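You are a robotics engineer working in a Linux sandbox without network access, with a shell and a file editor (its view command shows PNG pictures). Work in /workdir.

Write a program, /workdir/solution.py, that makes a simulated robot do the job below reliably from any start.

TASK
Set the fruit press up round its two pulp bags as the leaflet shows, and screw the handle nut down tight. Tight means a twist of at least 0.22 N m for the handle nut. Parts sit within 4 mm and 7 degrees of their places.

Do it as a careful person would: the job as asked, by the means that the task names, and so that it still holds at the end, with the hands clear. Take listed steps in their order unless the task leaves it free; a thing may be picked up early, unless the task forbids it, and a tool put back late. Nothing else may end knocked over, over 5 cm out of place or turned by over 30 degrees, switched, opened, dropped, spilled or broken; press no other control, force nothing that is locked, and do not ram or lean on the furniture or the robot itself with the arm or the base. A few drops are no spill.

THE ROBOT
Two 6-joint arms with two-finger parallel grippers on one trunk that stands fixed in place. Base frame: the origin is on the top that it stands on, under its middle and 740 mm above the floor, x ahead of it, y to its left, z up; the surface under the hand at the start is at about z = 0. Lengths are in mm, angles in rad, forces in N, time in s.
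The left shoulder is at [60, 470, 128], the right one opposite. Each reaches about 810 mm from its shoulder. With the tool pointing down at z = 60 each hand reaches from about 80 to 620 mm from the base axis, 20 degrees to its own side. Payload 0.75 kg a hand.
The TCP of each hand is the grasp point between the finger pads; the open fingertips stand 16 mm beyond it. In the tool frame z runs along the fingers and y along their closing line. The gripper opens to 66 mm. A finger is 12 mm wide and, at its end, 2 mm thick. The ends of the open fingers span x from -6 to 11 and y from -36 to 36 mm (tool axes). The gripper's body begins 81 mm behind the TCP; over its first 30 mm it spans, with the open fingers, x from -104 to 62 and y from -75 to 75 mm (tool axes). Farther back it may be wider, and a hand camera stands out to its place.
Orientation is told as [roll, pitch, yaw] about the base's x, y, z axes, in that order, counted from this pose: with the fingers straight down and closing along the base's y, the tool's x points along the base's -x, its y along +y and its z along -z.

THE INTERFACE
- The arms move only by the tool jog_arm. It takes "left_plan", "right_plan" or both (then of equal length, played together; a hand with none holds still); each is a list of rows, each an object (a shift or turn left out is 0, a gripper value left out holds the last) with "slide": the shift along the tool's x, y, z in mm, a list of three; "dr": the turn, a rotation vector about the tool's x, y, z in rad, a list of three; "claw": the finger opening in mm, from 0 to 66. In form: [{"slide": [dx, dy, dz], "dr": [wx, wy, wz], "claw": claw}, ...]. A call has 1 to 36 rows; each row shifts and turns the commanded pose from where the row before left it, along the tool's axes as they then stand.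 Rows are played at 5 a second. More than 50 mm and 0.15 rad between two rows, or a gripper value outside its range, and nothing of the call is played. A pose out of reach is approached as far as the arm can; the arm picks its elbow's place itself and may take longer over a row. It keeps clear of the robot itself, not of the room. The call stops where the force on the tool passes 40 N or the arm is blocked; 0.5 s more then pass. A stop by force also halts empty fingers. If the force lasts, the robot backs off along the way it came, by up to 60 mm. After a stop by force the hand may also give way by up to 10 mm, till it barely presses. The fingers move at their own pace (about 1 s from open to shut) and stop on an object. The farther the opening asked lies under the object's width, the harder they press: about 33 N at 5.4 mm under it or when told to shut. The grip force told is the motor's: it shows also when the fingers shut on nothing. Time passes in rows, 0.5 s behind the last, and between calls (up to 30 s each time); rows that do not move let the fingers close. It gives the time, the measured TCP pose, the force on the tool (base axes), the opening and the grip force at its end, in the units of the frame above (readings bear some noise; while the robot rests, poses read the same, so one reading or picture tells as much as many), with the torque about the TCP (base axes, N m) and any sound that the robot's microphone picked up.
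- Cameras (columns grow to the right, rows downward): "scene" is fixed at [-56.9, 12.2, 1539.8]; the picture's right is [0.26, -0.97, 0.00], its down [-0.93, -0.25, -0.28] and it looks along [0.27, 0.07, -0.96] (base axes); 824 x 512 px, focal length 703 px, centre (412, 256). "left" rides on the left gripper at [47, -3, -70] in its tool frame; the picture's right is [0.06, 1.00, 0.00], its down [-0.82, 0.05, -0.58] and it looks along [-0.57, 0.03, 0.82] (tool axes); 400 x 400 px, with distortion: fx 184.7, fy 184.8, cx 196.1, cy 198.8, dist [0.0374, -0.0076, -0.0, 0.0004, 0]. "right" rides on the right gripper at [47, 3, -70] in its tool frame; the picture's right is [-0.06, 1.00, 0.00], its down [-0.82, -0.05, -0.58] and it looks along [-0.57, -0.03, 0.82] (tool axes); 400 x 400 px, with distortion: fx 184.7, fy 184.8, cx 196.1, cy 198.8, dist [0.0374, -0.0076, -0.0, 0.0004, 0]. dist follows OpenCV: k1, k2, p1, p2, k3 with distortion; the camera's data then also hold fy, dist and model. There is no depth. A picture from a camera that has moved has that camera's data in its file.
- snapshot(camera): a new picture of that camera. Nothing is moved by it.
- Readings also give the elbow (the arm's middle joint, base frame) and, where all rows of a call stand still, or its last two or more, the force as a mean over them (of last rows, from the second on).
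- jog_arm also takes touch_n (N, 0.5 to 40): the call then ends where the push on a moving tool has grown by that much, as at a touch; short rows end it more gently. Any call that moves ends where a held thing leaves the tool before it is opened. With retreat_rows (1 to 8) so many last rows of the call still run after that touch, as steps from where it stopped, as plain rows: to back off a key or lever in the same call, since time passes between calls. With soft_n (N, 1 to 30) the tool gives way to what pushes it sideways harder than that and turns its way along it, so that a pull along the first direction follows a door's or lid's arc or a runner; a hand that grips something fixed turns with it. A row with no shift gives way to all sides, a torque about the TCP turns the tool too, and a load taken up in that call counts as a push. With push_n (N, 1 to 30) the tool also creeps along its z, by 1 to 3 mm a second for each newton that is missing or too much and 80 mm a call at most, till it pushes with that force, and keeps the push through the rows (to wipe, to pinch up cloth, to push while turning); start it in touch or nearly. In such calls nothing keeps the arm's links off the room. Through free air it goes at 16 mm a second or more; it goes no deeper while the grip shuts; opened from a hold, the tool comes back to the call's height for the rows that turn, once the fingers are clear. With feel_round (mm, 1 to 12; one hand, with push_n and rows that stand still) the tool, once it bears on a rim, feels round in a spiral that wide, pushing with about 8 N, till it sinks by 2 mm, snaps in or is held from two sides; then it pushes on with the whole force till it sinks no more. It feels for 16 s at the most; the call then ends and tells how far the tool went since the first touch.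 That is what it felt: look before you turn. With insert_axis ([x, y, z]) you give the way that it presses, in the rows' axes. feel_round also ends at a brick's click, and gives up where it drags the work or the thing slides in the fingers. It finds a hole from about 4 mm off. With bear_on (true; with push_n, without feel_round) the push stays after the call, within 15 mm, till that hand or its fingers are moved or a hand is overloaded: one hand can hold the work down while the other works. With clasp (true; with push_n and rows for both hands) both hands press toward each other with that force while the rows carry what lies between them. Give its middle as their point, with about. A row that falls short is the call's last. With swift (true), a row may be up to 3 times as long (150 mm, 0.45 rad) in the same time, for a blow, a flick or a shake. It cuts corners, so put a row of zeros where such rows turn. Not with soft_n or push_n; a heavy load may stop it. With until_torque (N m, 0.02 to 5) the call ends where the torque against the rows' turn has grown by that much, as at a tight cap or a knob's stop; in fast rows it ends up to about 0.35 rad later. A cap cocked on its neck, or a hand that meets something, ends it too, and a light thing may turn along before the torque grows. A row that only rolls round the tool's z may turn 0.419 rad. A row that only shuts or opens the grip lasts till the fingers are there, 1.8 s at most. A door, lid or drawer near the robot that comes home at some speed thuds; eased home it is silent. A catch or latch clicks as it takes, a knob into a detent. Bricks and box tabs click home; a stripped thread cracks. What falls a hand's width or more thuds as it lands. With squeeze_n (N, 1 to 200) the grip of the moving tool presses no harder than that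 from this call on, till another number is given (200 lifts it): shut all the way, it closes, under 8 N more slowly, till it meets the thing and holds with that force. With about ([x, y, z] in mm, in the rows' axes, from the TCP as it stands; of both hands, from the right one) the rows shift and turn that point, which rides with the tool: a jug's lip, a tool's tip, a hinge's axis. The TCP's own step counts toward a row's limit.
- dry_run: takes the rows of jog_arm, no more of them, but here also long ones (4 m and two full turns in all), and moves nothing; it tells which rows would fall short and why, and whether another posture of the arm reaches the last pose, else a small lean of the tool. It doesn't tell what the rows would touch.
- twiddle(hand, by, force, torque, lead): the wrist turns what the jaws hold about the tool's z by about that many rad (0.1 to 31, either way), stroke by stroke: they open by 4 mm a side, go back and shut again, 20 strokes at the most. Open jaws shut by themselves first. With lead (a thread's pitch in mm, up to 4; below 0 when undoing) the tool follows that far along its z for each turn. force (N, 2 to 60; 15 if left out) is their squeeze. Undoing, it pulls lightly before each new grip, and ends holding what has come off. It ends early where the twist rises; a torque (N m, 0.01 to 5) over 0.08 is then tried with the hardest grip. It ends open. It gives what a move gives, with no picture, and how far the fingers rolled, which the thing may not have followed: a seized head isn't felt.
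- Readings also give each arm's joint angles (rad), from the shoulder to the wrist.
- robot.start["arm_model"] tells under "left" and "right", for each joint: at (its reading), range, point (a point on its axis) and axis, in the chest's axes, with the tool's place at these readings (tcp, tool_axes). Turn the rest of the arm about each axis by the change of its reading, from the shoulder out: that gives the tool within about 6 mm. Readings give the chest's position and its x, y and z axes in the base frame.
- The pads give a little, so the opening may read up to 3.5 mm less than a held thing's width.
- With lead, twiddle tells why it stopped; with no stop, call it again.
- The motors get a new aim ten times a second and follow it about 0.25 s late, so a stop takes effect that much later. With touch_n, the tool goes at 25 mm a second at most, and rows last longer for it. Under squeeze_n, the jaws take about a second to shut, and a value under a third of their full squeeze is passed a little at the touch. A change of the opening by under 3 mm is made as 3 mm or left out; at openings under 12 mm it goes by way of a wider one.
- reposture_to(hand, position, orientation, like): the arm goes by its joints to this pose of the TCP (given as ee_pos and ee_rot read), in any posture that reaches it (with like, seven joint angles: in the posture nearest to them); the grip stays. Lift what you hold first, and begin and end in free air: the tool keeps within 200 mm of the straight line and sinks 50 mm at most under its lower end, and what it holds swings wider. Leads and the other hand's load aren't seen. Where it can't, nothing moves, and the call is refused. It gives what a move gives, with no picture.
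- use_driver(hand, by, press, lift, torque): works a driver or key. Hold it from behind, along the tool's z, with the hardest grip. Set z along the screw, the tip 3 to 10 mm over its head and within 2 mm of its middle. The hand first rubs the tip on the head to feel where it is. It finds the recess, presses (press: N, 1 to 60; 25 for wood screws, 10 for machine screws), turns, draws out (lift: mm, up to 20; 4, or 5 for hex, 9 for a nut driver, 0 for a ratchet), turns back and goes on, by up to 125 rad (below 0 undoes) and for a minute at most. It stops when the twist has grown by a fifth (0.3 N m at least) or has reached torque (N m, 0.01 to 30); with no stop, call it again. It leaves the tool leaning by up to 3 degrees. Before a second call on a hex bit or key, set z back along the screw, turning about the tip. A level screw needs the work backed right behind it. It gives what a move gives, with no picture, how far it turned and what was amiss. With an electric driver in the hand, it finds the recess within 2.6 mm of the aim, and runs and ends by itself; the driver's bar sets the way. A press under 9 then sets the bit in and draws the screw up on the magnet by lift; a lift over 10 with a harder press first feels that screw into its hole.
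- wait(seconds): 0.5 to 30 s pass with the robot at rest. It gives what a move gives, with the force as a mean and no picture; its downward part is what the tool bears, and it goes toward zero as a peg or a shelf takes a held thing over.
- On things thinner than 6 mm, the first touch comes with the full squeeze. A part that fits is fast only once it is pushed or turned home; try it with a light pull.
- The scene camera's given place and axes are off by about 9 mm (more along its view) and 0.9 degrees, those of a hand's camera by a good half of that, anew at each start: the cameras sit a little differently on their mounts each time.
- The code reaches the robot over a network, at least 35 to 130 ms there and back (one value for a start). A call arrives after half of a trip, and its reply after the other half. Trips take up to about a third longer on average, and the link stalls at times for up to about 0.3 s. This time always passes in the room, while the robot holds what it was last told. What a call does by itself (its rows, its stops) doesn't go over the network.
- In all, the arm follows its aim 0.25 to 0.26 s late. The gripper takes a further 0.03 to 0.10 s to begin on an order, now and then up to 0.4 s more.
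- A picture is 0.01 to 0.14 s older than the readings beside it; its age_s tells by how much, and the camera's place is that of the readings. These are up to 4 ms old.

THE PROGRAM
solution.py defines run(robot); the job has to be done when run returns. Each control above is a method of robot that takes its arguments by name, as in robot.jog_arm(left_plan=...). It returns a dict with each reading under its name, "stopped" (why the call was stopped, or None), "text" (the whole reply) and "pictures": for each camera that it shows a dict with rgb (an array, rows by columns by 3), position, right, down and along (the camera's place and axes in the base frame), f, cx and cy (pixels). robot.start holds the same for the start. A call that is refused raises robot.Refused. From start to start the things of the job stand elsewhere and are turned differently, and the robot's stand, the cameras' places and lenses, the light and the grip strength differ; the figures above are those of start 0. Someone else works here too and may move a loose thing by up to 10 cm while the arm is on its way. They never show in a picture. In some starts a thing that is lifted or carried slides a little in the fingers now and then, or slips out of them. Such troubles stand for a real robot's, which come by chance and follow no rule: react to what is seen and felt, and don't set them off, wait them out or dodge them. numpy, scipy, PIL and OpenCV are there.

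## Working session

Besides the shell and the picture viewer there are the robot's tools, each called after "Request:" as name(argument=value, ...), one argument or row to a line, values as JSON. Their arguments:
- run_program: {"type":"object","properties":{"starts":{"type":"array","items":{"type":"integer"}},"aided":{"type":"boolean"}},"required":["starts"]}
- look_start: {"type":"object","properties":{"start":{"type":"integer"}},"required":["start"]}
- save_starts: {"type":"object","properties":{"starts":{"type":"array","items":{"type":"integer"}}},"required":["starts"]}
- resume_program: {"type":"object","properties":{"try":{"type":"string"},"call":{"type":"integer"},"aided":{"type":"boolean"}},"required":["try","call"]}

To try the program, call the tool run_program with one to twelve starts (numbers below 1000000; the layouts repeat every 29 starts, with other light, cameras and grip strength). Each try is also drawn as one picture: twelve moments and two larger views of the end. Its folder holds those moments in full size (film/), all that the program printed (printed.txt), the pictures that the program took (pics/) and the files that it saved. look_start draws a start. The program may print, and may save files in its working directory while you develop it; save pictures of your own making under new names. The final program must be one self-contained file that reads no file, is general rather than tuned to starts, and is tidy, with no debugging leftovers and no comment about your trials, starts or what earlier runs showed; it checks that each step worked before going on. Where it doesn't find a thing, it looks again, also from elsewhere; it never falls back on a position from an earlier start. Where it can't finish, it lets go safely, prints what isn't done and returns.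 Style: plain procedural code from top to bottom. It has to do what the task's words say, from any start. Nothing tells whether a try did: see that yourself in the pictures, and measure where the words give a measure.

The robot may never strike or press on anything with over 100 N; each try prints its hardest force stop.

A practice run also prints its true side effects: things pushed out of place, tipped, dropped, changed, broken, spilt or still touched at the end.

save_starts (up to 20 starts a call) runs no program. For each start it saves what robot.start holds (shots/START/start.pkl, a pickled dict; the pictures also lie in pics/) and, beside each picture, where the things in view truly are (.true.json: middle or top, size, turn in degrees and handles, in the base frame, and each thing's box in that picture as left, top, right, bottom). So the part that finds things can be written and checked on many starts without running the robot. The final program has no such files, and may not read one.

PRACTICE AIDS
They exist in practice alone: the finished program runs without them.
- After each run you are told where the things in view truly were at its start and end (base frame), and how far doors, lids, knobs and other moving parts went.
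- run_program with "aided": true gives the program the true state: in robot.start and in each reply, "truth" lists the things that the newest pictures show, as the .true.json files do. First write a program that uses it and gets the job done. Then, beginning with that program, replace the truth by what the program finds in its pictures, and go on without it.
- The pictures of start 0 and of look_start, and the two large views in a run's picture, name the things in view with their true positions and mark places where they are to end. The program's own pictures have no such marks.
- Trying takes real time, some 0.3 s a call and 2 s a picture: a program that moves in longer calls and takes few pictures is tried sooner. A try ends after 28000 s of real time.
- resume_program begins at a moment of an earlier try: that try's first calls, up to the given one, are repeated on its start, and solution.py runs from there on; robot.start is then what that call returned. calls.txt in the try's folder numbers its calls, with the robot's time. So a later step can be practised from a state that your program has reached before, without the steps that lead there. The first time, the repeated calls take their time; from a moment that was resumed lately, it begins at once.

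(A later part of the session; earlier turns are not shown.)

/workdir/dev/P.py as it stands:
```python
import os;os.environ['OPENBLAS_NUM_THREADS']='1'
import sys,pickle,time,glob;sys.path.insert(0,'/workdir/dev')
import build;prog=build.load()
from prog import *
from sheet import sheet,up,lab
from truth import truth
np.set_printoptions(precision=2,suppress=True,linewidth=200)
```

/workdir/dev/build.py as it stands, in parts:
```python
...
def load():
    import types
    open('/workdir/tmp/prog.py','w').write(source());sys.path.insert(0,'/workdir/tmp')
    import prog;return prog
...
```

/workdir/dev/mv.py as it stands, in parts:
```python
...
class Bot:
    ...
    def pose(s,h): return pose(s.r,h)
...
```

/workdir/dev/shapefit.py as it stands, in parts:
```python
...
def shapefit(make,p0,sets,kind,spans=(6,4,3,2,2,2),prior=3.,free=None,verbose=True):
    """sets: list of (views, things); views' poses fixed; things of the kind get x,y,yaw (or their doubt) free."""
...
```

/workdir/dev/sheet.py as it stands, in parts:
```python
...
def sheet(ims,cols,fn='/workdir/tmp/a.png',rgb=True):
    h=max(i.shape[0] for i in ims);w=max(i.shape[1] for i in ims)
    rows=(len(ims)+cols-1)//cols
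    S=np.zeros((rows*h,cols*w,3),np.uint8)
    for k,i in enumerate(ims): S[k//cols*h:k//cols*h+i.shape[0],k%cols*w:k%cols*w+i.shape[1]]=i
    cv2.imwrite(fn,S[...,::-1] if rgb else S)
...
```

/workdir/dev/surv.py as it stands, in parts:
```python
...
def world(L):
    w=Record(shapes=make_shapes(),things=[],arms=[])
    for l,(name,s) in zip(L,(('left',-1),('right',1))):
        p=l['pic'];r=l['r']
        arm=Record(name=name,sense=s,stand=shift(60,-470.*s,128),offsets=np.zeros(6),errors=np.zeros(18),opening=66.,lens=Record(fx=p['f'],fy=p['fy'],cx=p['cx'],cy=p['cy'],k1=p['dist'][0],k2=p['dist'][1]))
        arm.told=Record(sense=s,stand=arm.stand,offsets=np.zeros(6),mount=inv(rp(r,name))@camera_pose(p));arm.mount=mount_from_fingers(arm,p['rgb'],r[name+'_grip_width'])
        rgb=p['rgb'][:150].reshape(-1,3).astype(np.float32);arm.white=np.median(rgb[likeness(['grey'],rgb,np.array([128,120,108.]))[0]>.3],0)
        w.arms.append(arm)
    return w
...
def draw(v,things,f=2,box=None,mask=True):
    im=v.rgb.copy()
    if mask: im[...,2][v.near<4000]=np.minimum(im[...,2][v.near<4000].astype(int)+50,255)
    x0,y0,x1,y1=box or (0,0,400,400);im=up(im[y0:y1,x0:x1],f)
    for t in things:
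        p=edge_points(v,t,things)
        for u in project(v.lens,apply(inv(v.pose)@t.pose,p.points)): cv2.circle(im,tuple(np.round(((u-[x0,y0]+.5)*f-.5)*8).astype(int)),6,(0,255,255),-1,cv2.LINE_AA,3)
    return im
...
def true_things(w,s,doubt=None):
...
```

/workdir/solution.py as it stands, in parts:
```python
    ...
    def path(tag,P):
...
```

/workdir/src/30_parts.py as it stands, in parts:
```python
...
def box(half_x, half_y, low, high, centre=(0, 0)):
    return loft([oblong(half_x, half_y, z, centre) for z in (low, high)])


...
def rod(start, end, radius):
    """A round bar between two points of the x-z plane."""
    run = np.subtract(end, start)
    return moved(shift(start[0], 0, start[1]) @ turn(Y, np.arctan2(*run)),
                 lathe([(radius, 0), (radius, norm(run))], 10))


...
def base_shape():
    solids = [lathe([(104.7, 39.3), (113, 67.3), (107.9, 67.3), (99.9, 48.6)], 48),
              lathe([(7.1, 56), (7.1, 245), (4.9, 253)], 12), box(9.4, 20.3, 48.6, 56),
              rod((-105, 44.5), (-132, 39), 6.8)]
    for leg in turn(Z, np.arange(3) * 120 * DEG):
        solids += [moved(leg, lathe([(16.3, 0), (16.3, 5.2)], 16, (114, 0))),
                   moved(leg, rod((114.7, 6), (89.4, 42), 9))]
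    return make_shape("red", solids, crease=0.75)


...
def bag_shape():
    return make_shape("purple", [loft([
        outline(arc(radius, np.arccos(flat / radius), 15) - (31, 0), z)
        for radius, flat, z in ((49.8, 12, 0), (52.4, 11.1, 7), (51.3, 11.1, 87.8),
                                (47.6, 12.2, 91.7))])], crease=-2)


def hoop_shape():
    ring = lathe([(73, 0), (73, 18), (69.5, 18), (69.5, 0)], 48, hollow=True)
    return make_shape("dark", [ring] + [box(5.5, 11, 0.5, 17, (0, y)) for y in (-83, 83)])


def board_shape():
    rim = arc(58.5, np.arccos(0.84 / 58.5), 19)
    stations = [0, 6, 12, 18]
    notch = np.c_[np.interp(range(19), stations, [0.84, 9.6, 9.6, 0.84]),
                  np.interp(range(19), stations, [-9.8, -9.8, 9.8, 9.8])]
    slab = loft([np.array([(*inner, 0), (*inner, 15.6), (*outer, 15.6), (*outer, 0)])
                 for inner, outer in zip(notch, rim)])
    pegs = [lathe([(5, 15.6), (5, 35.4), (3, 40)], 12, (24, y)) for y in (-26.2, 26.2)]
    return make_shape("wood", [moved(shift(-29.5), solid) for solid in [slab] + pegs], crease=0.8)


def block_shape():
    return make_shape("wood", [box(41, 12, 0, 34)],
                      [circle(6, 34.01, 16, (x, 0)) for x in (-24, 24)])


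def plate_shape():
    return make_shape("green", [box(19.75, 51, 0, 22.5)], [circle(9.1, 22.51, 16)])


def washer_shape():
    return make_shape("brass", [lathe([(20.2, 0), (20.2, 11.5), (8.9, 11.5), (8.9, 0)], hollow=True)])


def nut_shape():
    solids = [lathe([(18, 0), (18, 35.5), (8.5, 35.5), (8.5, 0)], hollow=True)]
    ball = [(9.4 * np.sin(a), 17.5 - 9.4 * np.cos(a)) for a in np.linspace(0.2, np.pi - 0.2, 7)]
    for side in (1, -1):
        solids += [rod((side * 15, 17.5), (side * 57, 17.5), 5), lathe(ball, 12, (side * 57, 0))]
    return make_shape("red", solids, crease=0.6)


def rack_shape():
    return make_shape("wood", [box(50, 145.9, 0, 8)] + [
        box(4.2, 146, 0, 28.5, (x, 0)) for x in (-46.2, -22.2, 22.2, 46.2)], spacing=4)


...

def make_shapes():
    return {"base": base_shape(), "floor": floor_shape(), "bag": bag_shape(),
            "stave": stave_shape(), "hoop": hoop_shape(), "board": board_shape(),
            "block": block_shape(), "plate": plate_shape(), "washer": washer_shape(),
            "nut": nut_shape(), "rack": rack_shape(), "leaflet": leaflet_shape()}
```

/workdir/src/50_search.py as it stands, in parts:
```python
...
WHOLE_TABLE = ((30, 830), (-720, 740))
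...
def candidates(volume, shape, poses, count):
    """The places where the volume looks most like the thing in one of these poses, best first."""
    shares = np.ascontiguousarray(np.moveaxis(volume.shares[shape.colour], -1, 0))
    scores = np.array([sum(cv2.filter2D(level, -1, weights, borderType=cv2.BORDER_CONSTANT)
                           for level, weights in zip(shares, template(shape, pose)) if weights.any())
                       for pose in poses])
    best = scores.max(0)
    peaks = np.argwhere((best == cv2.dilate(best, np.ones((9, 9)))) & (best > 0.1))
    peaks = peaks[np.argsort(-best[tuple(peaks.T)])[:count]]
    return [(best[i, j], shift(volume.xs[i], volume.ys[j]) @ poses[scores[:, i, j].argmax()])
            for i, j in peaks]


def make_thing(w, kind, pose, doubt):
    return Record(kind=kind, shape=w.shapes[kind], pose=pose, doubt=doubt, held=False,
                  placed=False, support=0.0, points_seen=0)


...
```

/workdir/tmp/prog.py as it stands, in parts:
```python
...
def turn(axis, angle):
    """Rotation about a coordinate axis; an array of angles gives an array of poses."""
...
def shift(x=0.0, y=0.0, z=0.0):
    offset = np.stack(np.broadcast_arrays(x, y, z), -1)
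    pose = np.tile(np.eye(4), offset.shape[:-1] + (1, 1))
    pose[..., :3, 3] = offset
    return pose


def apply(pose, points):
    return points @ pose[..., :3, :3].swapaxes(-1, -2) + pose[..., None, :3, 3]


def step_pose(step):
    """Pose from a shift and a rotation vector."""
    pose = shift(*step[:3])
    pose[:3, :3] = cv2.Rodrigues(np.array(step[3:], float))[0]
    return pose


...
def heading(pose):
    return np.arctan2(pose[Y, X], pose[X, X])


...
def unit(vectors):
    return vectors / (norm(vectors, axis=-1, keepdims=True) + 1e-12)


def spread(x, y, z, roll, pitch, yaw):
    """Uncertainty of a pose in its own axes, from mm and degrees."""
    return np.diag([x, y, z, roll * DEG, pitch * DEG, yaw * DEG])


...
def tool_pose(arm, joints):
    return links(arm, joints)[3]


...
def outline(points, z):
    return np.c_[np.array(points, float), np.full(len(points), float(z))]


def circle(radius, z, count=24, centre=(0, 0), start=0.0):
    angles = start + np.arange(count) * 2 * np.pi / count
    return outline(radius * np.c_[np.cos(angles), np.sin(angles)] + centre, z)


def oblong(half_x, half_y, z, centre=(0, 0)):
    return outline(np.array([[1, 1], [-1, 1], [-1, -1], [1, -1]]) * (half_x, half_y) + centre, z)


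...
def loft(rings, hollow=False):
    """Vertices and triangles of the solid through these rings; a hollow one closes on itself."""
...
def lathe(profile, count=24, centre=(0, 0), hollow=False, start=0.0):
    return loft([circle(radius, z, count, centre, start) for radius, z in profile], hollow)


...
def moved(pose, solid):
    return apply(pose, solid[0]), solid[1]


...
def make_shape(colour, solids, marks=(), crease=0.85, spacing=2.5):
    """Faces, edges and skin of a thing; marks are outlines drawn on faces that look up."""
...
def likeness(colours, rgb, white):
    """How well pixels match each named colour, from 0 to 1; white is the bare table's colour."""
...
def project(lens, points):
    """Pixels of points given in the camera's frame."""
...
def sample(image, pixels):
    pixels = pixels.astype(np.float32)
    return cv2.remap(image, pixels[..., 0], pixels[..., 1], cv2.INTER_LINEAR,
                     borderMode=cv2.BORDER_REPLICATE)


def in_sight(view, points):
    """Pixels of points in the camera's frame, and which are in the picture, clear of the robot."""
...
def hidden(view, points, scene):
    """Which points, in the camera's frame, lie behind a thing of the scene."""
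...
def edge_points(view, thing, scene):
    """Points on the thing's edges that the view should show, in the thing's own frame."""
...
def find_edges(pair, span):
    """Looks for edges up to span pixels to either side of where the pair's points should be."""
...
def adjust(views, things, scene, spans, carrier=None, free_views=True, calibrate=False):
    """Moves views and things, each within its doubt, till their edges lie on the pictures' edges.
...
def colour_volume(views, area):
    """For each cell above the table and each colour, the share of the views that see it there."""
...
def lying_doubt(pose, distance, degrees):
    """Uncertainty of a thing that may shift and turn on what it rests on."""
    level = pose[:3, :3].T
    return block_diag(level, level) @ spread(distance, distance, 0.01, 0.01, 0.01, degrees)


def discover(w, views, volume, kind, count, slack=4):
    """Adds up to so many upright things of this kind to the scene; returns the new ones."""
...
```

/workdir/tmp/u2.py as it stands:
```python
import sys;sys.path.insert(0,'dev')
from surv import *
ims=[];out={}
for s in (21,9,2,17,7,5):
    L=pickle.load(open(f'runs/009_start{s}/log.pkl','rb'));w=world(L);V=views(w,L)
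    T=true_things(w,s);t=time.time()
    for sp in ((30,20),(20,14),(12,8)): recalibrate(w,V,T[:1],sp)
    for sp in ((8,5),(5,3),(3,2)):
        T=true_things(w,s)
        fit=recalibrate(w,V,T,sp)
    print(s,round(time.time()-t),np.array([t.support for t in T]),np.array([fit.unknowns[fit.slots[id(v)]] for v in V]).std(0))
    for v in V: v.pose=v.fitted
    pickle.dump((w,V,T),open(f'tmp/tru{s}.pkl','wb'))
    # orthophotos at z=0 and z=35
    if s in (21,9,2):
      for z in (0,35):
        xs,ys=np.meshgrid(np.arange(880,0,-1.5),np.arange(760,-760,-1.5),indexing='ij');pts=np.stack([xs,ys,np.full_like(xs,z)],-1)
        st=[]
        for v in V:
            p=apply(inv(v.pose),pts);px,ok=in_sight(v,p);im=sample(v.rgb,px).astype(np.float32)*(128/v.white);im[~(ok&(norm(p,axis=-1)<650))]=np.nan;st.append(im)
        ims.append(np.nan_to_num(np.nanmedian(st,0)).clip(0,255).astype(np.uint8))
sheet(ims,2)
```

View /workdir/tmp/a.png

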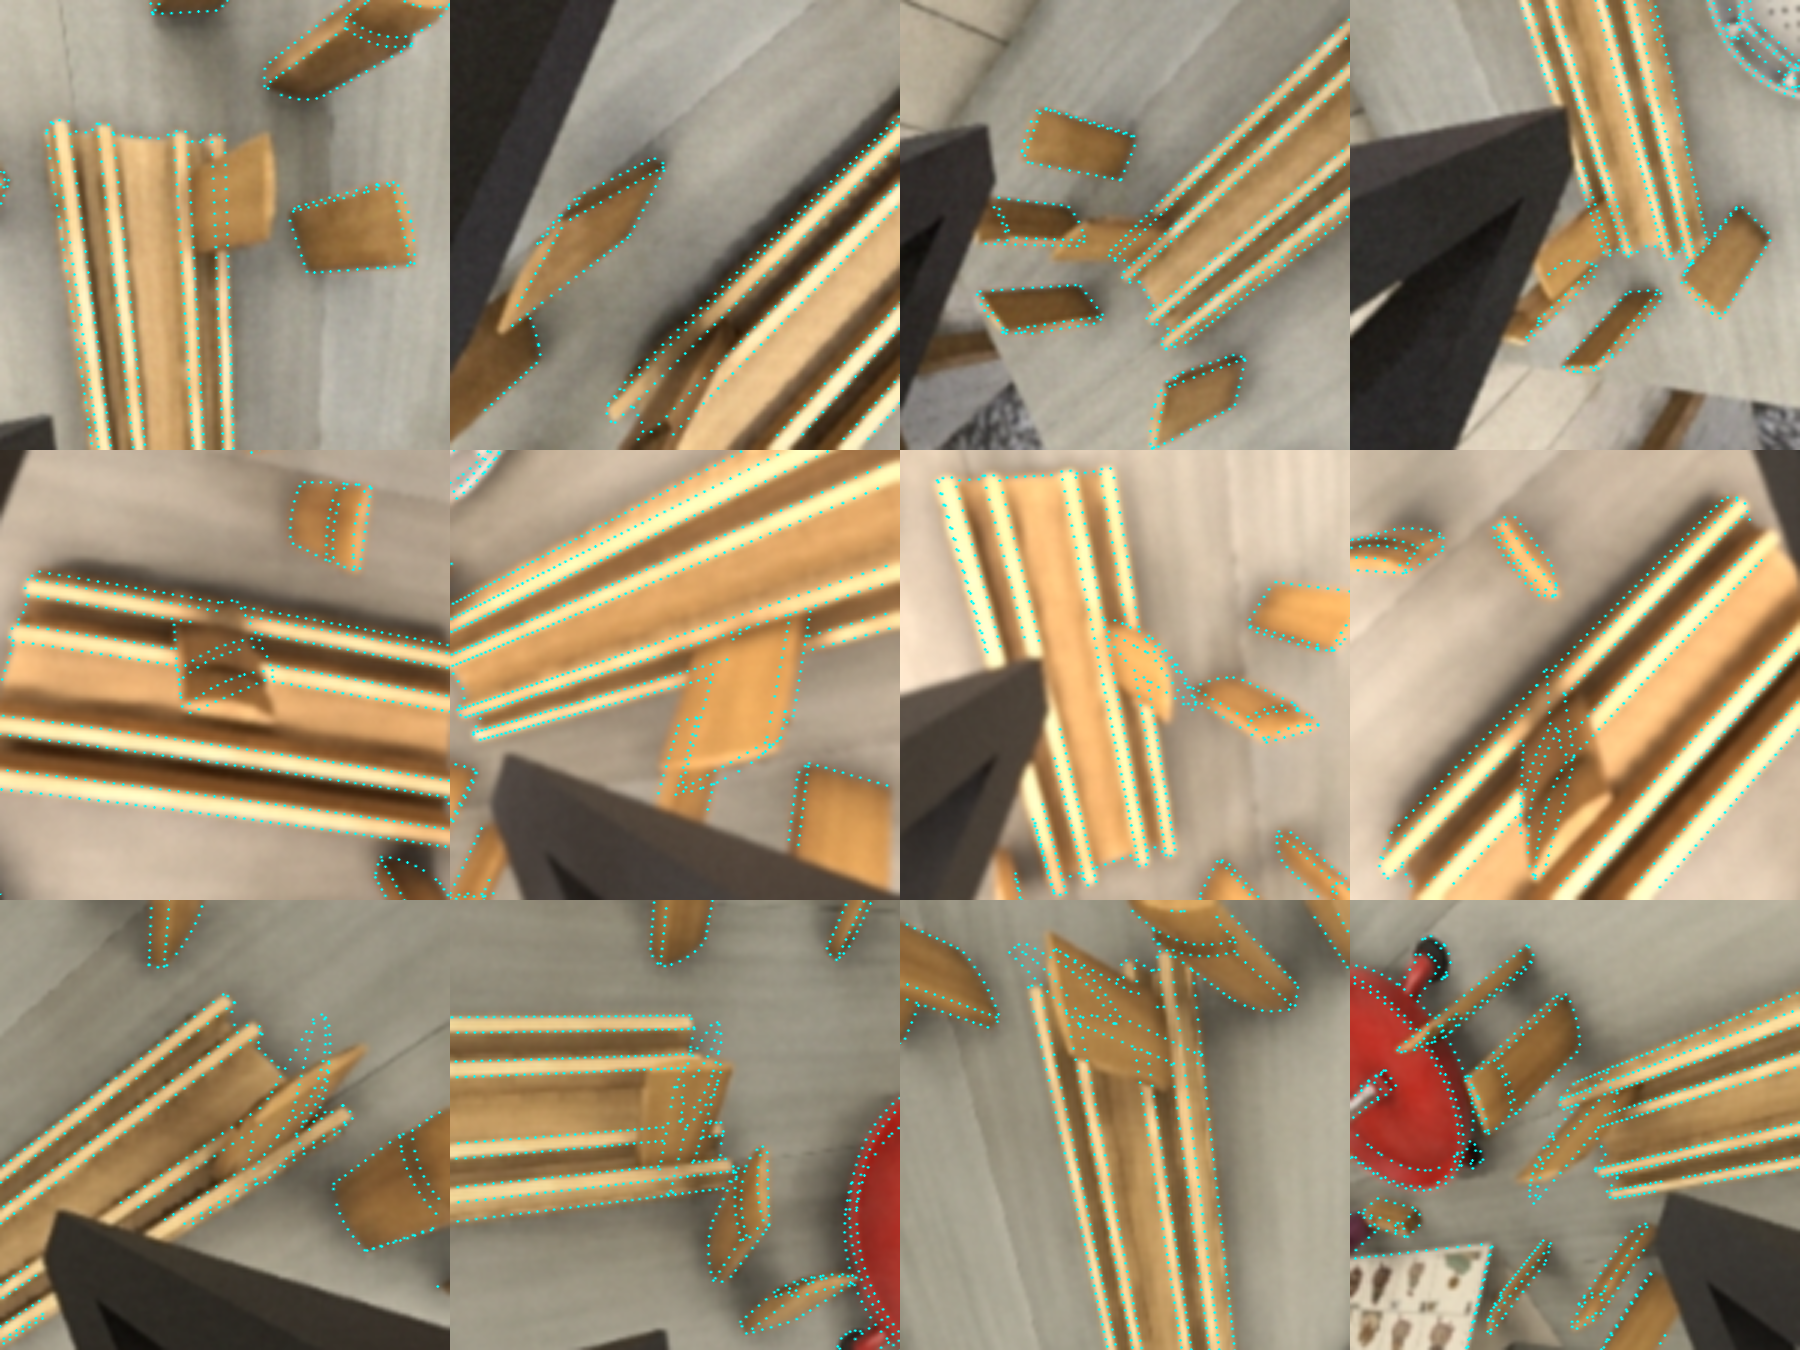

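```bash
cd /workdir && python tmp/u2.py >/dev/null 2>&1; cat > tmp/u8.py <<'E'
import sys;sys.path.insert(0,'dev')
from surv import *
import collections
for gamma in (1,2.2):
  R=collections.defaultdict(list)
  for s in (21,9,2,17,7,5):
    w,V,T=pickle.load(open(f'tmp/tru{s}.pkl','rb'))
    L=[l for l in pickle.load(open(f'runs/009_start{s}/log.pkl','rb')) if l['tag']=='survey']
    for v,l in zip(V,L):
        lin=(l['pic']['rgb']/np.float32(255))**gamma*255
        for t in T:
            p=edge_points(v,t,T)
            if len(p.points)<6: continue
            find_edges(p,2);ok=p.stark&(p.worth[:,0]>.5)&(abs(p.offsets[:,0])<1.5)
            if not ok.any(): continue
            seen=inv(v.pose)@t.pose;px=project(v.lens,apply(seen,p.points));al=unit(project(v.lens,apply(seen,p.points+.05*p.runs))-px);ac=al[:,::-1]*(-1,1)
            o=np.arange(-3,3.01,.25);pr=sample(cv2.GaussianBlur(lin.astype(np.float32),(0,0),.6),px[:,None]+(o[None,:,None]+p.offsets[:,:1,None])*ac[:,None])
            d=pr[:,-1]-pr[:,0];u=((pr-pr[:,:1])*d[:,None]).sum(2)/(d*d).sum(1)[:,None].clip(1e-3);off=3.125-u.sum(1)*.25+p.offsets[:,0]
            dist=norm(apply(seen,p.points),axis=1);dark=d[:,1]>0
            for a,b,c,e in zip(p.offsets[ok,0],off[ok],dist[ok],dark[ok]): R[t.kind,bool(e)].append((a,b,c))
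  for k in sorted(R):
    a=np.array(R[k]);near=a[:,2]<450
    if len(a)>300: print(gamma,k,len(a),'peak near/far',np.median(a[near,0]).round(2),np.median(a[~near,0]).round(2),'half',np.median(a[near,1]).round(2),np.median(a[~near,1]).round(2))
E
python tmp/u8.py 2>&1 | grep -v -i warn
```

```text
1 ('bag', False) 332 peak near/far -0.36 -0.08 half -0.51 -0.3
1 ('bag', True) 5847 peak near/far -0.13 -0.14 half -0.05 0.02
1 ('base', True) 5937 peak near/far -0.49 -0.53 half -0.58 -0.59
1 ('block', False) 542 peak near/far -0.02 -0.05 half -0.1 -0.06
1 ('block', True) 1251 peak near/far -0.01 -0.03 half 0.08 0.08
1 ('board', False) 3838 peak near/far -0.03 -0.03 half -0.18 -0.16
1 ('board', True) 652 peak near/far -0.01 0.06 half 0.47 0.58
1 ('hoop', True) 3917 peak near/far -0.33 -0.42 half 0.82 0.06
1 ('stave', False) 3533 peak near/far -0.05 -0.06 half -0.11 -0.18
1 ('stave', True) 10467 peak near/far -0.05 -0.07 half -0.02 0.03
2.2 ('bag', False) 331 peak near/far -0.36 -0.08 half -0.62 -0.5
2.2 ('bag', True) 5848 peak near/far -0.13 -0.14 half -0.02 0.14
2.2 ('base', True) 5926 peak near/far -0.49 -0.53 half -0.4 -0.47
2.2 ('block', False) 556 peak near/far -0.02 -0.06 half -0.22 -0.11
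2.2 ('block', True) 1237 peak near/far -0.01 -0.03 half 0.2 0.26
2.2 ('board', False) 3888 peak near/far -0.03 -0.03 half -0.24 -0.24
2.2 ('board', True) 602 peak near/far -0.03 0.06 half 0.54 0.66
2.2 ('hoop', True) 3903 peak near/far -0.33 -0.42 half 0.77 0.24
2.2 ('stave', False) 3550 peak near/far -0.05 -0.05 half -0.22 -0.33
2.2 ('stave', True) 10450 peak near/far -0.05 -0.07 half 0.07 0.15
```

```bash
cd /workdir && cat > dev/models.py <<'E'
from surv import *
def base(r0=104.7,z0=39.3,r1=113,z1=67.3,r2=107.9,r3=99.9,z3=48.6,rs=7.1,zs=245,rt=4.9,zt=253,kx=9.4,ky=20.3,kz=56,fr=114,fR=16.3,fz=5.2):
    solids = [lathe([(r0, z0), (r1, z1), (r2, z1), (r3, z3)], 48),
              lathe([(rs, kz), (rs, zs), (rt, zt)], 12), box(kx, ky, z3, kz),
              rod((-105, 44.5), (-132, 39), 6.8)]
    for leg in turn(Z, np.arange(3) * 120 * DEG):
        solids += [moved(leg, lathe([(fR, 0), (fR, fz)], 16, (fr, 0))), moved(leg, rod((114.7, 6), (89.4, 42), 9))]
    return make_shape("red", solids, crease=0.75,spacing=12)
def floor(ro=80,h=24,ri=76,rb=73.55,zp=6,o0=59.5,o1=58,oi=55.35,oz=21.8,rc=38.7,rl=15.2,rw=8.6,rz=16.5,sx=10.4,sy=20.6):
    octagon = [(a / np.cos(np.pi / 8), z) for a, z in ((o0, zp), (o1, oz), (oi, oz), (oi, zp))]
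    wedge = loft([outline([(63.7, -tip), (74.4, -heel), (74.4, heel), (63.7, tip)], z) for tip, heel, z in ((3.07, 7.35, zp), (1.44, 5.83, oz-.05))])
    solids = [lathe([(ro, 0), (ro, h), (ri, h), (rb, zp)], 48), lathe(octagon, 8, hollow=True, start=np.pi / 8)]
    solids += [moved(turn(Z, (k + 0.5) * np.pi / 4), wedge) for k in range(8)]
    solids += [box(rw, rl, zp, rz, (0, y)) for y in (-rc, rc)]
    return make_shape("grey", solids, [oblong(sx, sy, zp+.02)],spacing=12)
def stave(hw=21,r0=73,r1=69.2,r2=66,ri=60,z1=94,z2=112,z3=120):
    return make_shape("wood", [loft([outline(np.r_[arc(r, np.arcsin(hw / r), 7), [(ri, hw), (ri, -hw)]] - (66.5, 0), z) for r, z in ((r0, 0), (r0, z1), (r1, z1+.01), (r1, z2), (r2, z3))])],spacing=12)
def bag(r0=49.8,f0=12,r1=52.4,f1=11.1,z1=7,r2=51.3,z2=87.8,r3=47.6,f3=12.2,z3=91.7):
    return make_shape("purple", [loft([outline(arc(r, np.arccos(f / r), 15) - (31, 0), z) for r, f, z in ((r0,f0, 0), (r1,f1,z1), (r2,f1,z2), (r3,f3,z3))])], crease=-2,spacing=12)
def hoop(ro=73,ri=69.5,h=18,ex=5.5,e0=72,e1=94,z0=.5,z1=17):
    return make_shape("dark", [lathe([(ro, 0), (ro, h), (ri, h), (ri, 0)], 48, hollow=True)] + [box(ex, (e1-e0)/2, z0, z1, (0, y*(e0+e1)/2)) for y in (-1, 1)],spacing=12)
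def board(R=58.5,f=.84,nx=9.6,ny=9.8,h=15.6,pr=5,pz=35.4,tr=3,tz=40,px=24,py=26.2):
    rim = arc(R, np.arccos(f / R), 19);stations = [0, 6, 12, 18]
    notch = np.c_[np.interp(range(19), stations, [f, nx, nx, f]), np.interp(range(19), stations, [-ny,-ny,ny,ny])]
    slab = loft([np.array([(*i, 0), (*i, h), (*o, h), (*o, 0)]) for i, o in zip(notch, rim)])
    pegs = [lathe([(pr, h), (pr, pz), (tr, tz)], 12, (px, y)) for y in (-py, py)]
    return make_shape("wood", [moved(shift(-29.5), s) for s in [slab] + pegs], crease=0.8,spacing=12)
def block(L=41,W=12,h=34,r=6,c=24):
    return make_shape("wood", [box(L,W,0,h)], [circle(r, h+.01, 16, (x, 0)) for x in (-c, c)],spacing=12)
def plate(W=19.75,L=51,h=22.5,r=9.1):
    return make_shape("green", [box(W,L,0,h)], [circle(r, h+.01, 16)],spacing=12)
def washer(R=20.2,r=8.9,h=11.5):
    return make_shape("brass", [lathe([(R, 0), (R, h), (r, h), (r, 0)], hollow=True)],spacing=12)
def nut(R=18,r=8.5,h=35.5,hz=17.5,L=57,br=9.4,rr=5):
    solids = [lathe([(R, 0), (R, h), (r, h), (r, 0)], hollow=True)]
    ball = [(br * np.sin(a), hz - br * np.cos(a)) for a in np.linspace(0.2, np.pi - 0.2, 7)]
    for side in (1, -1): solids += [rod((side * 15, hz), (side * L, hz), rr), lathe(ball, 12, (side * L, 0))]
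    return make_shape("red", solids, crease=0.6,spacing=12)
def rack(L=146,a=46.2,b=22.2,t=4.2,h=28.5):
    return make_shape('wood',[box(a+t-.3,L-.01,0,8)]+[box(t,L,0,h,(x,0)) for x in (-a,-b,b,a)],spacing=12)
def defaults(f):
    import inspect;return {k:v.default for k,v in inspect.signature(f).parameters.items()}
E
cat > tmp/u9.py <<'E'
import sys;sys.path.insert(0,'dev')
from shapefit import *
import models
sets=[]
for s in (21,9,2,17,7,5):
    w,V,T=pickle.load(open(f'tmp/tru{s}.pkl','rb'));w.things=T;vol=colour_volume(V,WHOLE_TABLE)
    for k in ('rack','plate','nut','washer'): discover(w,V,vol,k,1)
    for t in T: t.doubt=lying_doubt(t.pose,1,1)
    sets.append((V,T))
for k in 'base floor stave bag hoop board block plate washer nut rack'.split():
    f=getattr(models,k);shapefit(f,models.defaults(f),sets,k,spans=(3,2,2,2),prior=1.5)
E
time python tmp/u9.py
```

```text
base support 0.51 r0=102.49(0.17), z0=38.10(0.24), r1=111.98(0.03), z1=67.09(0.04), r2=106.89(0.04), r3=99.08(0.04), z3=49.04(0.09), rs=7.67(0.10), zs=245.01(1.33), rt=5.26(0.42), zt=253.30(0.38), kx=10.11(0.11), ky=19.94(0.17), kz=56.21(0.24), fr=112.55(0.14), fR=15.92(0.10), fz=5.50(0.32)
floor support 0.68 ro=80.56(0.04), h=23.82(0.07), ri=75.72(0.05), rb=73.64(0.08), zp=5.37(0.11), o0=59.51(0.08), o1=57.75(0.06), oi=57.02(0.05), oz=20.30(0.07), rc=38.31(0.13), rl=15.30(0.13), rw=7.53(0.08), rz=16.87(0.17), sx=10.33(0.12), sy=20.51(0.21)
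stave support 0.70 hw=20.90(0.01), r0=73.19(0.14), r1=69.25(0.14), r2=66.29(0.14), ri=60.26(0.14), z1=93.68(0.06), z2=110.73(0.24), z3=119.79(0.03)
bag support 0.88 r0=49.04(0.10), f0=12.04(0.08), r1=51.61(0.06), f1=11.30(0.09), z1=6.39(0.31), r2=51.05(0.06), z2=87.60(0.12), r3=48.16(0.18), f3=12.07(0.11), z3=91.30(0.14)
hoop support 0.58 ro=72.48(0.05), ri=71.82(0.05), h=17.17(0.07), ex=5.52(0.09), e0=70.74(0.20), e1=93.15(0.15), z0=1.16(0.25), z1=17.19(0.21)
board support 0.74 R=58.57(0.05), f=0.86(0.08), nx=9.41(0.10), ny=9.64(0.08), h=15.43(0.05), pr=4.82(0.04), pz=36.16(0.25), tr=2.56(0.08), tz=39.76(0.16), px=24.15(0.08), py=26.08(0.05)
block support 0.85 L=40.89(0.05), W=11.94(0.03), h=33.92(0.06), r=5.32(0.06), c=24.09(0.08)
plate support 0.81 W=19.91(0.03), L=52.01(0.05), h=21.60(0.06), r=8.45(0.08)
washer support 0.67 R=20.61(0.04), r=9.00(0.06), h=10.94(0.11)
nut support 0.79 R=17.45(0.04), r=8.24(0.07), h=33.51(0.09), hz=15.90(0.09), L=55.94(0.08), br=9.17(0.05), rr=5.09(0.05)
rack support 0.75 L=144.95(0.07), a=46.14(0.03), b=22.24(0.03), t=4.16(0.02), h=28.33(0.05)
real	0m38.353s
user	0m39.052s
sys	0m0.516s
```

```bash
cd /workdir && python - <<'E'
p='src/30_parts.py';s=open(p).read()
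def rep(a,b):
    global s
    assert a in s,a
    s=s.replace(a,b)
rep("[(104.7, 39.3), (113, 67.3), (107.9, 67.3), (99.9, 48.6)]","[(102.5, 38.1), (112, 67.1), (106.9, 67.1), (99.1, 49)]")
rep("lathe([(7.1, 56), (7.1, 245), (4.9, 253)], 12), box(9.4, 20.3, 48.6, 56)","lathe([(7.5, 56), (7.5, 245), (5.2, 253)], 12), box(10, 20, 49, 56.2)")
rep("lathe([(16.3, 0), (16.3, 5.2)], 16, (114, 0))","lathe([(16, 0), (16, 5.5)], 16, (112.6, 0))")
rep("((49.8, 12, 0), (52.4, 11.1, 7), (51.3, 11.1, 87.8),\n                                (47.6, 12.2, 91.7))","((49.2, 12, 0), (51.7, 11.2, 6.5), (51.2, 11.2, 87.6),\n                                (48.1, 12.1, 91.5))")
rep("[(73, 0), (73, 18), (69.5, 18), (69.5, 0)]","[(72.8, 0), (72.8, 17.6), (70.8, 17.6), (70.8, 0)]")
rep("box(5.5, 11, 0.5, 17, (0, y)) for y in (-83, 83)","box(5.5, 11, 0.8, 17.2, (0, y)) for y in (-82.5, 82.5)")
rep("[0.84, 9.6, 9.6, 0.84]","[0.84, 9.5, 9.5, 0.84]");rep("[-9.8, -9.8, 9.8, 9.8]","[-9.7, -9.7, 9.7, 9.7]")
rep("[(5, 15.6), (5, 35.4), (3, 40)], 12, (24, y)) for y in (-26.2, 26.2)","[(4.9, 15.6), (4.9, 36), (2.7, 40)], 12, (24, y)) for y in (-26, 26)")
rep("circle(6, 34.01","circle(5.5, 34.01")
rep("[box(19.75, 51, 0, 22.5)], [circle(9.1, 22.51, 16)]","[box(20, 52, 0, 21.8)], [circle(8.6, 21.81, 16)]")
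rep("[(20.2, 0), (20.2, 11.5), (8.9, 11.5), (8.9, 0)]","[(20.6, 0), (20.6, 11), (9, 11), (9, 0)]")
rep("[(18, 0), (18, 35.5), (8.5, 35.5), (8.5, 0)]","[(17.5, 0), (17.5, 33.7), (8.3, 33.7), (8.3, 0)]")
rep("(9.4 * np.sin(a), 17.5 - 9.4 * np.cos(a))","(9.2 * np.sin(a), 16 - 9.2 * np.cos(a))")
rep("rod((side * 15, 17.5), (side * 57, 17.5), 5), lathe(ball, 12, (side * 57, 0))","rod((side * 15, 16), (side * 56, 16), 5), lathe(ball, 12, (side * 56, 0))")
rep("box(50, 145.9, 0, 8)","box(50, 144.9, 0, 8)");rep("box(4.2, 146, 0, 28.5","box(4.2, 145, 0, 28.3")
open(p,'w').write(s)
p='src/50_search.py';s=open(p).read()
a=s.index("def make_thing")
s=s[:a]+'''def make_thing(w, kind, pose, doubt=None):
    return Record(kind=kind, shape=w.shapes[kind], pose=pose, doubt=doubt, held=False,
                  placed=False, support=0.0, points_seen=0, merit=0.0)


def of_kind(w, kind):
    return [thing for thing in w.things if thing.kind == kind]


def middle_of(thing):
    return apply(thing.pose, thing.shape.middle)[0]


def resting_doubt(pose, distance, degrees, height=0.01):
    """Uncertainty of a thing that may shift and turn on what it rests on."""
    level = pose[:3, :3].T
    return block_diag(level, level) @ spread(distance, distance, height, height / 3, height / 3,
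                                             degrees)


def views_of(views, point, count):
    """The nearest views that have this point in sight."""
    seen = [apply(inv(view.pose), point) for view in views]
    order = np.argsort([norm(spot) for spot in seen])
    return [views[k] for k in order if in_sight(views[k], seen[k])[1].all()][:count]


def filling(views, thing, scene):
    """The share of the thing's visible skin that has its colour, and how much of it is visible."""
    skin = thing.shape.skin[::len(thing.shape.skin) // 150]
    skin = apply(thing.pose, thing.shape.middle + 0.95 * (skin - thing.shape.middle))
    others, matches = [item for item in scene if item is not thing], [np.zeros(0)]
    for view in views:
        points = apply(inv(view.pose), skin)
        pixels, clear = in_sight(view, points)
        clear[clear] = ~hidden(view, points[clear], others)
        rgb = sample(view.rgb, pixels[None])[0, clear].astype(np.float32)
        matches.append(likeness([thing.shape.colour], rgb, view.white)[0])
    matches = np.concatenate(matches)
    return matches.sum() / (len(matches) + 1), len(matches) / len(skin)


def overlaps(thing, others):
    """Whether the thing would share its room with another."""
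    skin = apply(thing.pose, thing.shape.skin[::5])
    for other in others:
        local = apply(inv(other.pose), skin)
        inside = ((local > other.shape.low - 4) & (local < other.shape.high + 4)).all(1).mean()
        if inside > (0.15 if other.kind == thing.kind else 0.45):
            return True
    return False


def best_fit(w, views, kind, guesses, slack=4):
    """The thing of this kind that fits the views best, starting from each guess of its pose."""
    views = views_of(views, apply(guesses[0], w.shapes[kind].middle)[0], 9)
    trials = [make_thing(w, kind, pose, resting_doubt(pose, slack, 12)) for pose in guesses]
    for spans, keep in (((slack + 3, 4), 3), ((3, 2), 1)):
        for trial in trials:
            adjust(views, [trial], w.things + [trial], spans, free_views=False)
        trials = sorted(trials, key=lambda trial: -trial.support)[:keep]
    best = trials[0]
    best.merit = best.support * filling(views, best, w.things)[0] * min(1, best.points_seen / 150)
    return best


def guesses_near(w, kind, pose):
    """Poses to start fitting from, for a thing that the colour volume puts about here."""
    if kind == "leaflet":
        return pose @ shift(y=np.arange(-180, 181, 15))
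    for rack in of_kind(w, "rack") if kind == "stave" else []:
        x, y, _ = apply(inv(rack.pose), pose[:3, 3])[0]
        if abs(x) < 58 and abs(y) < 150:
            slots = rack.pose @ shift(np.copysign(34.2, x), y + np.array([0, -10, 10]), 8)
            return np.vstack([slots, slots @ turn(Z, np.pi)])
    step = {"base": 15, "floor": 15, "hoop": 15, "bag": 60, "stave": 60}.get(kind, 180)
    return pose @ turn(Z, np.arange(0, KINDS[kind].period, step) * DEG)


def discover(w, views, volume, kind, slack=4):
    """Adds the missing things of this kind to the scene, as far as the views show them."""
    missing = KINDS[kind].count - len(of_kind(w, kind))
    if not missing:
        return
    fixed = kind in ("rack", "leaflet")
    yaws = np.arange(-12, 13, 4) if fixed else np.arange(0, KINDS[kind].period, 30)
    spots = candidates(volume, w.shapes[kind], turn(Z, yaws * DEG), 3 * missing + 3)
    found = [best_fit(w, views, kind, guesses_near(w, kind, pose), slack) for pose in spots
             if not overlaps(make_thing(w, kind, pose), w.things)]
    for thing in sorted(found, key=lambda thing: -thing.merit):
        if missing and thing.merit > 0.16 and not overlaps(thing, w.things):
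            w.things.append(thing)
            missing -= 1


def recalibrate(w, views, spans, slack):
    """Fits the arms' joint offsets, mounts and stands so that all views agree on the things."""
    for thing in w.things:
        thing.doubt = resting_doubt(thing.pose, slack, 3)
    fit = adjust(views, w.things, w.things, spans, calibrate=True)
    for arm in w.arms:
        error = fit.unknowns[fit.slots[arm.name]]
        arm.errors = arm.errors + error
        arm.offsets = JOINT_DOUBT * arm.errors[:6]
        arm.mount = step_pose(MOUNT_DOUBT @ error[6:12]) @ arm.mount
        arm.stand = arm.stand @ step_pose(STAND_DOUBT @ error[12:])
    for view in views:
        view.pose = tool_pose(view.arm, view.joints) @ view.arm.mount


def map_table(w, views):
    """Finds the press, calibrates the arms on it and on the bulky things, then finds the rest."""
    spots = candidates(colour_volume(views, WHOLE_TABLE), w.shapes["base"], [np.eye(4)], 1)
    if not spots:
        raise RuntimeError("the press base is not to be seen")
    w.things = [make_thing(w, "base", spots[0])]
    for spans in ((30, 20), (16, 10), (8, 5)):
        recalibrate(w, views, spans, 15)
    guesses = guesses_near(w, "base", w.things.pop().pose)
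    w.things = [best_fit(w, views, "base", guesses)]
    recalibrate(w, views, (6, 4), 10)
    volume = colour_volume(views, WHOLE_TABLE)
    for kind in ("rack", "bag", "plate", "floor"):
        discover(w, views, volume, kind, 8)
    for spans in ((10, 6), (5, 3)):
        recalibrate(w, views, spans, 10)
    del w.things[1:]
    volume = colour_volume(views, WHOLE_TABLE)
    for kind in KINDS:
        discover(w, views, volume, kind)
    for spans in ((5, 3), (3, 2), (2, 2)):
        recalibrate(w, views, spans, 6)
'''
s=s.replace('''    return [(best[i, j], shift(volume.xs[i], volume.ys[j]) @ poses[scores[:, i, j].argmax()])
            for i, j in peaks]''','''    return [shift(volume.xs[i], volume.ys[j]) @ poses[scores[:, i, j].argmax()] for i, j in peaks]''')
open(p,'w').write(s)
p='src/30_parts.py';s=open(p).read()
a=s.index("def make_shapes")
s=s[:a]+'''# How to make each shape, how many there are, and after how many degrees it looks the same again.
KINDS = {kind: Record(make=make, count=count, period=period) for kind, make, count, period in (
    ("base", base_shape, 1, 360), ("rack", rack_shape, 1, 180), ("leaflet", leaflet_shape, 1, 360),
    ("floor", floor_shape, 1, 180), ("bag", bag_shape, 2, 360), ("hoop", hoop_shape, 1, 180),
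    ("plate", plate_shape, 1, 180), ("washer", washer_shape, 1, 15), ("nut", nut_shape, 1, 180),
    ("stave", stave_shape, 8, 360), ("board", board_shape, 2, 360), ("block", block_shape, 2, 180))}


'''
open(p,'w').write(s)
p='dev/surv.py';s=open(p).read()
s=s.replace("shapes=make_shapes()","shapes={k:v.make() for k,v in KINDS.items()}")
s+='''
def compare(w,s):
    T=true_things(w,s);T=[t for t in T if of_kind(w,t.kind)]
    A=np.array([th.pose[:3,3] for th in T]);B=np.array([min((x.pose[:3,3] for x in of_kind(w,th.kind)),key=lambda x:norm(x-th.pose[:3,3])) for th in T]);ok=norm(A-B,axis=1)<30;A=A[ok];B=B[ok]
    off=np.eye(4);off[:3,:3]=Rotation.align_vectors(A-A.mean(0),B-B.mean(0))[0].as_matrix();off[:3,3]=A.mean(0)-off[:3,:3]@B.mean(0)
    out=[]
    for th in T:
        c=min(of_kind(w,th.kind),key=lambda x:norm((off@x.pose-th.pose)[:3,3]));d=inv(th.pose)@off@c.pose;P=KINDS[th.kind].period;out.append('%s %.1f/%.0f'%(th.kind[:2],norm(d[:3,3]),(heading(d)/DEG+P/2)%P-P/2))
    return 'n=%d scale %.2f%% '%(len(w.things),100*(np.sqrt(B.var(0).sum()/A.var(0).sum())-1))+' '.join(out)+'\\n   merit '+' '.join('%s %.2f'%(t.kind[:2],t.merit) for t in w.things),off
'''
open(p,'w').write(s)
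E
cat > tmp/u7.py <<'E'
import sys;sys.path.insert(0,'dev')
from surv import *
for s in map(int,sys.argv[1:]):
    L=pickle.load(open(f'runs/009_start{s}/log.pkl','rb'));w=world(L);V=views(w,L)
    t=time.time();map_table(w,V);print(s,round(time.time()-t),compare(w,s)[0],[t.pose[:2,3] for t in of_kind(w,'leaflet')])
    pickle.dump((w,V),open(f'tmp/det{s}.pkl','wb'))
E
(python tmp/u7.py 21 9 2 > tmp/o1.txt 2>&1 &  python tmp/u7.py 17 7 5 > tmp/o2.txt 2>&1; wait); cat tmp/o1.txt tmp/o2.txt
```

```text
21 36 n=22 scale 0.52% ba 2.0/-0 fl 2.0/-0 st 1.6/0 st 1.7/-0 st 0.4/-1 st 1.1/-0 st 1.7/0 st 1.4/-0 st 1.2/0 st 1.8/-1 ho 2.5/0 ba 1.6/-0 bo 1.6/-0 bl 2.4/0 ba 3.2/-0 bo 2.6/0
   merit ba 0.41 ra 0.72 le 0.54 fl 0.59 ba 0.83 ba 0.83 ho 0.42 pl 0.74 wa 0.41 nu 0.73 st 0.58 st 0.57 st 0.57 st 0.55 st 0.54 st 0.54 st 0.51 st 0.50 bo 0.63 bo 0.62 bl 0.66 bl 0.65 [array([ 602.33, -393.03])]
9 38 n=22 scale 0.54% ba 2.2/-0 fl 1.1/-0 st 1.7/-1 st 2.1/1 st 75.1/-103 st 1.6/0 st 1.8/0 st 0.1/0 st 2.0/0 st 2.6/-0 ho 1.1/-0 ba 1.5/1 bo 2.5/-0 bl 2.3/0 ba 2.6/-0 bo 3.2/0
   merit ba 0.45 ra 0.53 le 0.52 fl 0.72 ba 0.90 ba 0.87 ho 0.45 pl 0.79 wa 0.62 nu 0.80 st 0.64 st 0.64 st 0.60 st 0.58 st 0.58 st 0.56 st 0.54 st 0.38 bo 0.74 bo 0.67 bl 0.75 bl 0.74 [array([ 619.12, -169.16])]
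2 42 n=22 scale 0.38% ba 2.1/0 fl 1.6/-0 st 1.9/-0 st 0.8/-1 st 1.3/-0 st 0.6/1 st 0.8/-1 st 0.4/-1 st 0.9/-1 st 2.9/0 ho 0.9/-0 ba 0.7/0 bo 1.6/0 bl 1.6/-0 ba 1.5/-0 bo 2.4/0
   merit ba 0.40 ra 0.64 le 0.39 fl 0.60 ba 0.76 ba 0.74 ho 0.35 pl 0.85 wa 0.30 nu 0.79 st 0.62 st 0.61 st 0.61 st 0.60 st 0.60 st 0.59 st 0.54 st 0.43 bo 0.67 bo 0.61 bl 0.71 bl 0.69 [array([ 567.37, -215.86])]
17 34 n=22 scale 0.54% ba 1.9/0 fl 2.2/-0 st 1.2/1 st 2.2/-1 st 0.9/1 st 1.1/0 st 2.8/0 st 1.6/0 st 1.2/-1 st 0.7/1 ho 1.9/0 ba 1.6/0 bo 1.5/0 bl 1.7/-0 ba 3.3/-0 bo 3.1/-0
   merit ba 0.39 ra 0.53 le 0.48 fl 0.69 ba 0.76 ba 0.74 ho 0.37 pl 0.72 wa 0.39 nu 0.70 st 0.65 st 0.63 st 0.61 st 0.53 st 0.52 st 0.48 st 0.48 st 0.33 bo 0.59 bo 0.49 bl 0.73 bl 0.66 [array([ 565.15, -283.63])]
7 37 n=22 scale 0.63% ba 1.6/-0 fl 1.7/-0 st 2.0/-0 st 2.3/-0 st 2.2/-1 st 1.5/0 st 1.7/-0 st 0.9/-0 st 2.7/-1 st 1.0/-0 ho 2.2/0 ba 2.3/0 bo 2.3/0 bl 2.1/0 ba 3.1/0 bo 3.2/-0
   merit ba 0.43 ra 0.68 le 0.44 fl 0.58 ba 0.85 ba 0.84 ho 0.55 pl 0.81 wa 0.37 nu 0.77 st 0.69 st 0.67 st 0.66 st 0.64 st 0.61 st 0.59 st 0.56 st 0.55 bo 0.71 bo 0.70 bl 0.82 bl 0.79 [array([ 598.13, -141.94])]
5 39 n=22 scale 0.53% ba 2.0/1 fl 0.7/-1 st 1.2/0 st 2.6/-0 st 2.8/1 st 0.5/1 st 1.4/-0 st 0.7/0 st 0.9/0 st 0.2/0 ho 2.2/0 ba 1.3/0 bo 2.8/-0 bl 2.3/-0 ba 2.4/1 bo 2.9/0
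   merit ba 0.40 ra 0.57 le 0.47 fl 0.62 ba 0.85 ba 0.77 ho 0.32 pl 0.81 wa 0.49 nu 0.70 st 0.62 st 0.60 st 0.55 st 0.55 st 0.54 st 0.53 st 0.51 st 0.45 bo 0.68 bo 0.58 bl 0.77 bl 0.75 [array([ 622.33, -197.76])]
```

```bash
cd /workdir && cat > tmp/u10.py <<'E'
import sys;sys.path.insert(0,'dev')
from surv import *
import copy
for s in (21,7,17):
  for fs,k1 in ((1,0),(.995,0),(1.005,0),(1,.005),(1,-.005)):
    w,V=pickle.load(open(f'tmp/det{s}.pkl','rb'))
    for a in w.arms: a.lens.fx*=fs;a.lens.fy*=fs;a.lens.k1+=k1
    for i in range(3): recalibrate(w,V,(3,2),6)
    print(s,fs,k1,compare(w,s)[0][:18],np.mean([t.support for t in w.things]).round(4),[round(float(a.errors@a.errors),1) for a in w.arms])
E
python tmp/u10.py & python - <<'E'
import sys;sys.path.insert(0,'/workdir/dev')
from surv import *
w,V=pickle.load(open('tmp/det9.pkl','rb'));T=true_things(w,9)
print([t.pose[:3,3].round() for t in T if t.kind=='stave']);print([(t.pose[:3,3].round(),t.points_seen) for t in of_kind(w,'stave')])
vol=colour_volume(V,WHOLE_TABLE);print([p[:2,3] for p in candidates(vol,w.shapes['stave'],turn(Z,np.arange(0,360,30)*DEG),27)])
th=T[4];ims=[]
for v in views_of(V,middle_of(th),4)+views_of(V,middle_of(of_kind(w,'stave')[-1]),4):
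    if len(ims)==4: th=of_kind(w,'stave')[-1]
    u=project(v.lens,apply(inv(v.pose),middle_of(th))[0]).astype(int);x0,y0=np.clip(u-75,0,250)
    ims.append(draw(v,w.things,2.5,(x0,y0,x0+150,y0+150),True))
sheet(ims,4)
E
wait
```

```text
[array([410., 521.,   0.]), array([621., 580.,   0.]), array([510., 259.,   8.]), array([633., 494.,   0.]), array([544., 505.,   8.]), array([437., 275.,   0.]), array([145., 348.,   0.]), array([548., 613.,   0.])]
[(array([408., 530.,   0.]), 471), (array([632., 505.,   0.]), 408), (array([142., 353.,  -0.]), 459), (array([619., 592.,   0.]), 323), (array([437., 283.,   0.]), 737), (array([542., 516.,   8.]), 396), (array([546., 624.,   0.]), 331), (array([135., 377.,  -0.]), 182)]
[array([634., 508.]), array([410., 532.]), array([546., 624.]), array([618., 596.]), array([142., 352.]), array([ 334., -412.]), array([ 330., -448.]), array([438., 280.]), array([ 510., -412.]), array([174., -84.]), array([546., 528.]), array([ 346., -204.]), array([ 350., -260.]), array([ 482., -352.]), array([126., 408.]), array([514., 268.]), array([ 558., -276.]), array([466., 528.]), array([470., 416.]), array([470., 340.]), array([542., 432.]), array([542., 316.]), array([186., 720.]), array([ 342., -140.]), array([ 650., -220.]), array([498., 724.]), array([506., 408.])]
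21 1 0 n=22 scale 0.52% b 0.7117 [10.5, 9.7]
21 0.995 0 n=22 scale 0.51% b 0.7096 [13.5, 10.8]
21 1.005 0 n=22 scale 0.53% b 0.7116 [11.7, 14.0]
21 1 0.005 n=22 scale 0.55% b 0.7104 [10.7, 12.7]
21 1 -0.005 n=22 scale 0.50% b 0.7064 [12.4, 9.2]
7 1 0 n=22 scale 0.62% b 0.7527 [16.4, 10.0]
7 0.995 0 n=22 scale 0.63% b 0.7517 [16.9, 16.4]
7 1.005 0 n=22 scale 0.61% b 0.7533 [20.4, 7.5]
7 1 0.005 n=22 scale 0.62% b 0.7507 [18.8, 8.7]
7 1 -0.005 n=22 scale 0.62% b 0.7504 [16.9, 13.6]
17 1 0 n=22 scale 0.54% b 0.7536 [18.5, 16.5]
17 0.995 0 n=22 scale 0.55% b 0.7518 [18.0, 20.5]
17 1.005 0 n=22 scale 0.54% b 0.7524 [22.9, 17.7]
17 1 0.005 n=22 scale 0.57% b 0.7472 [21.5, 17.0]
17 1 -0.005 n=22 scale 0.58% b 0.7476 [17.0, 17.5]
```

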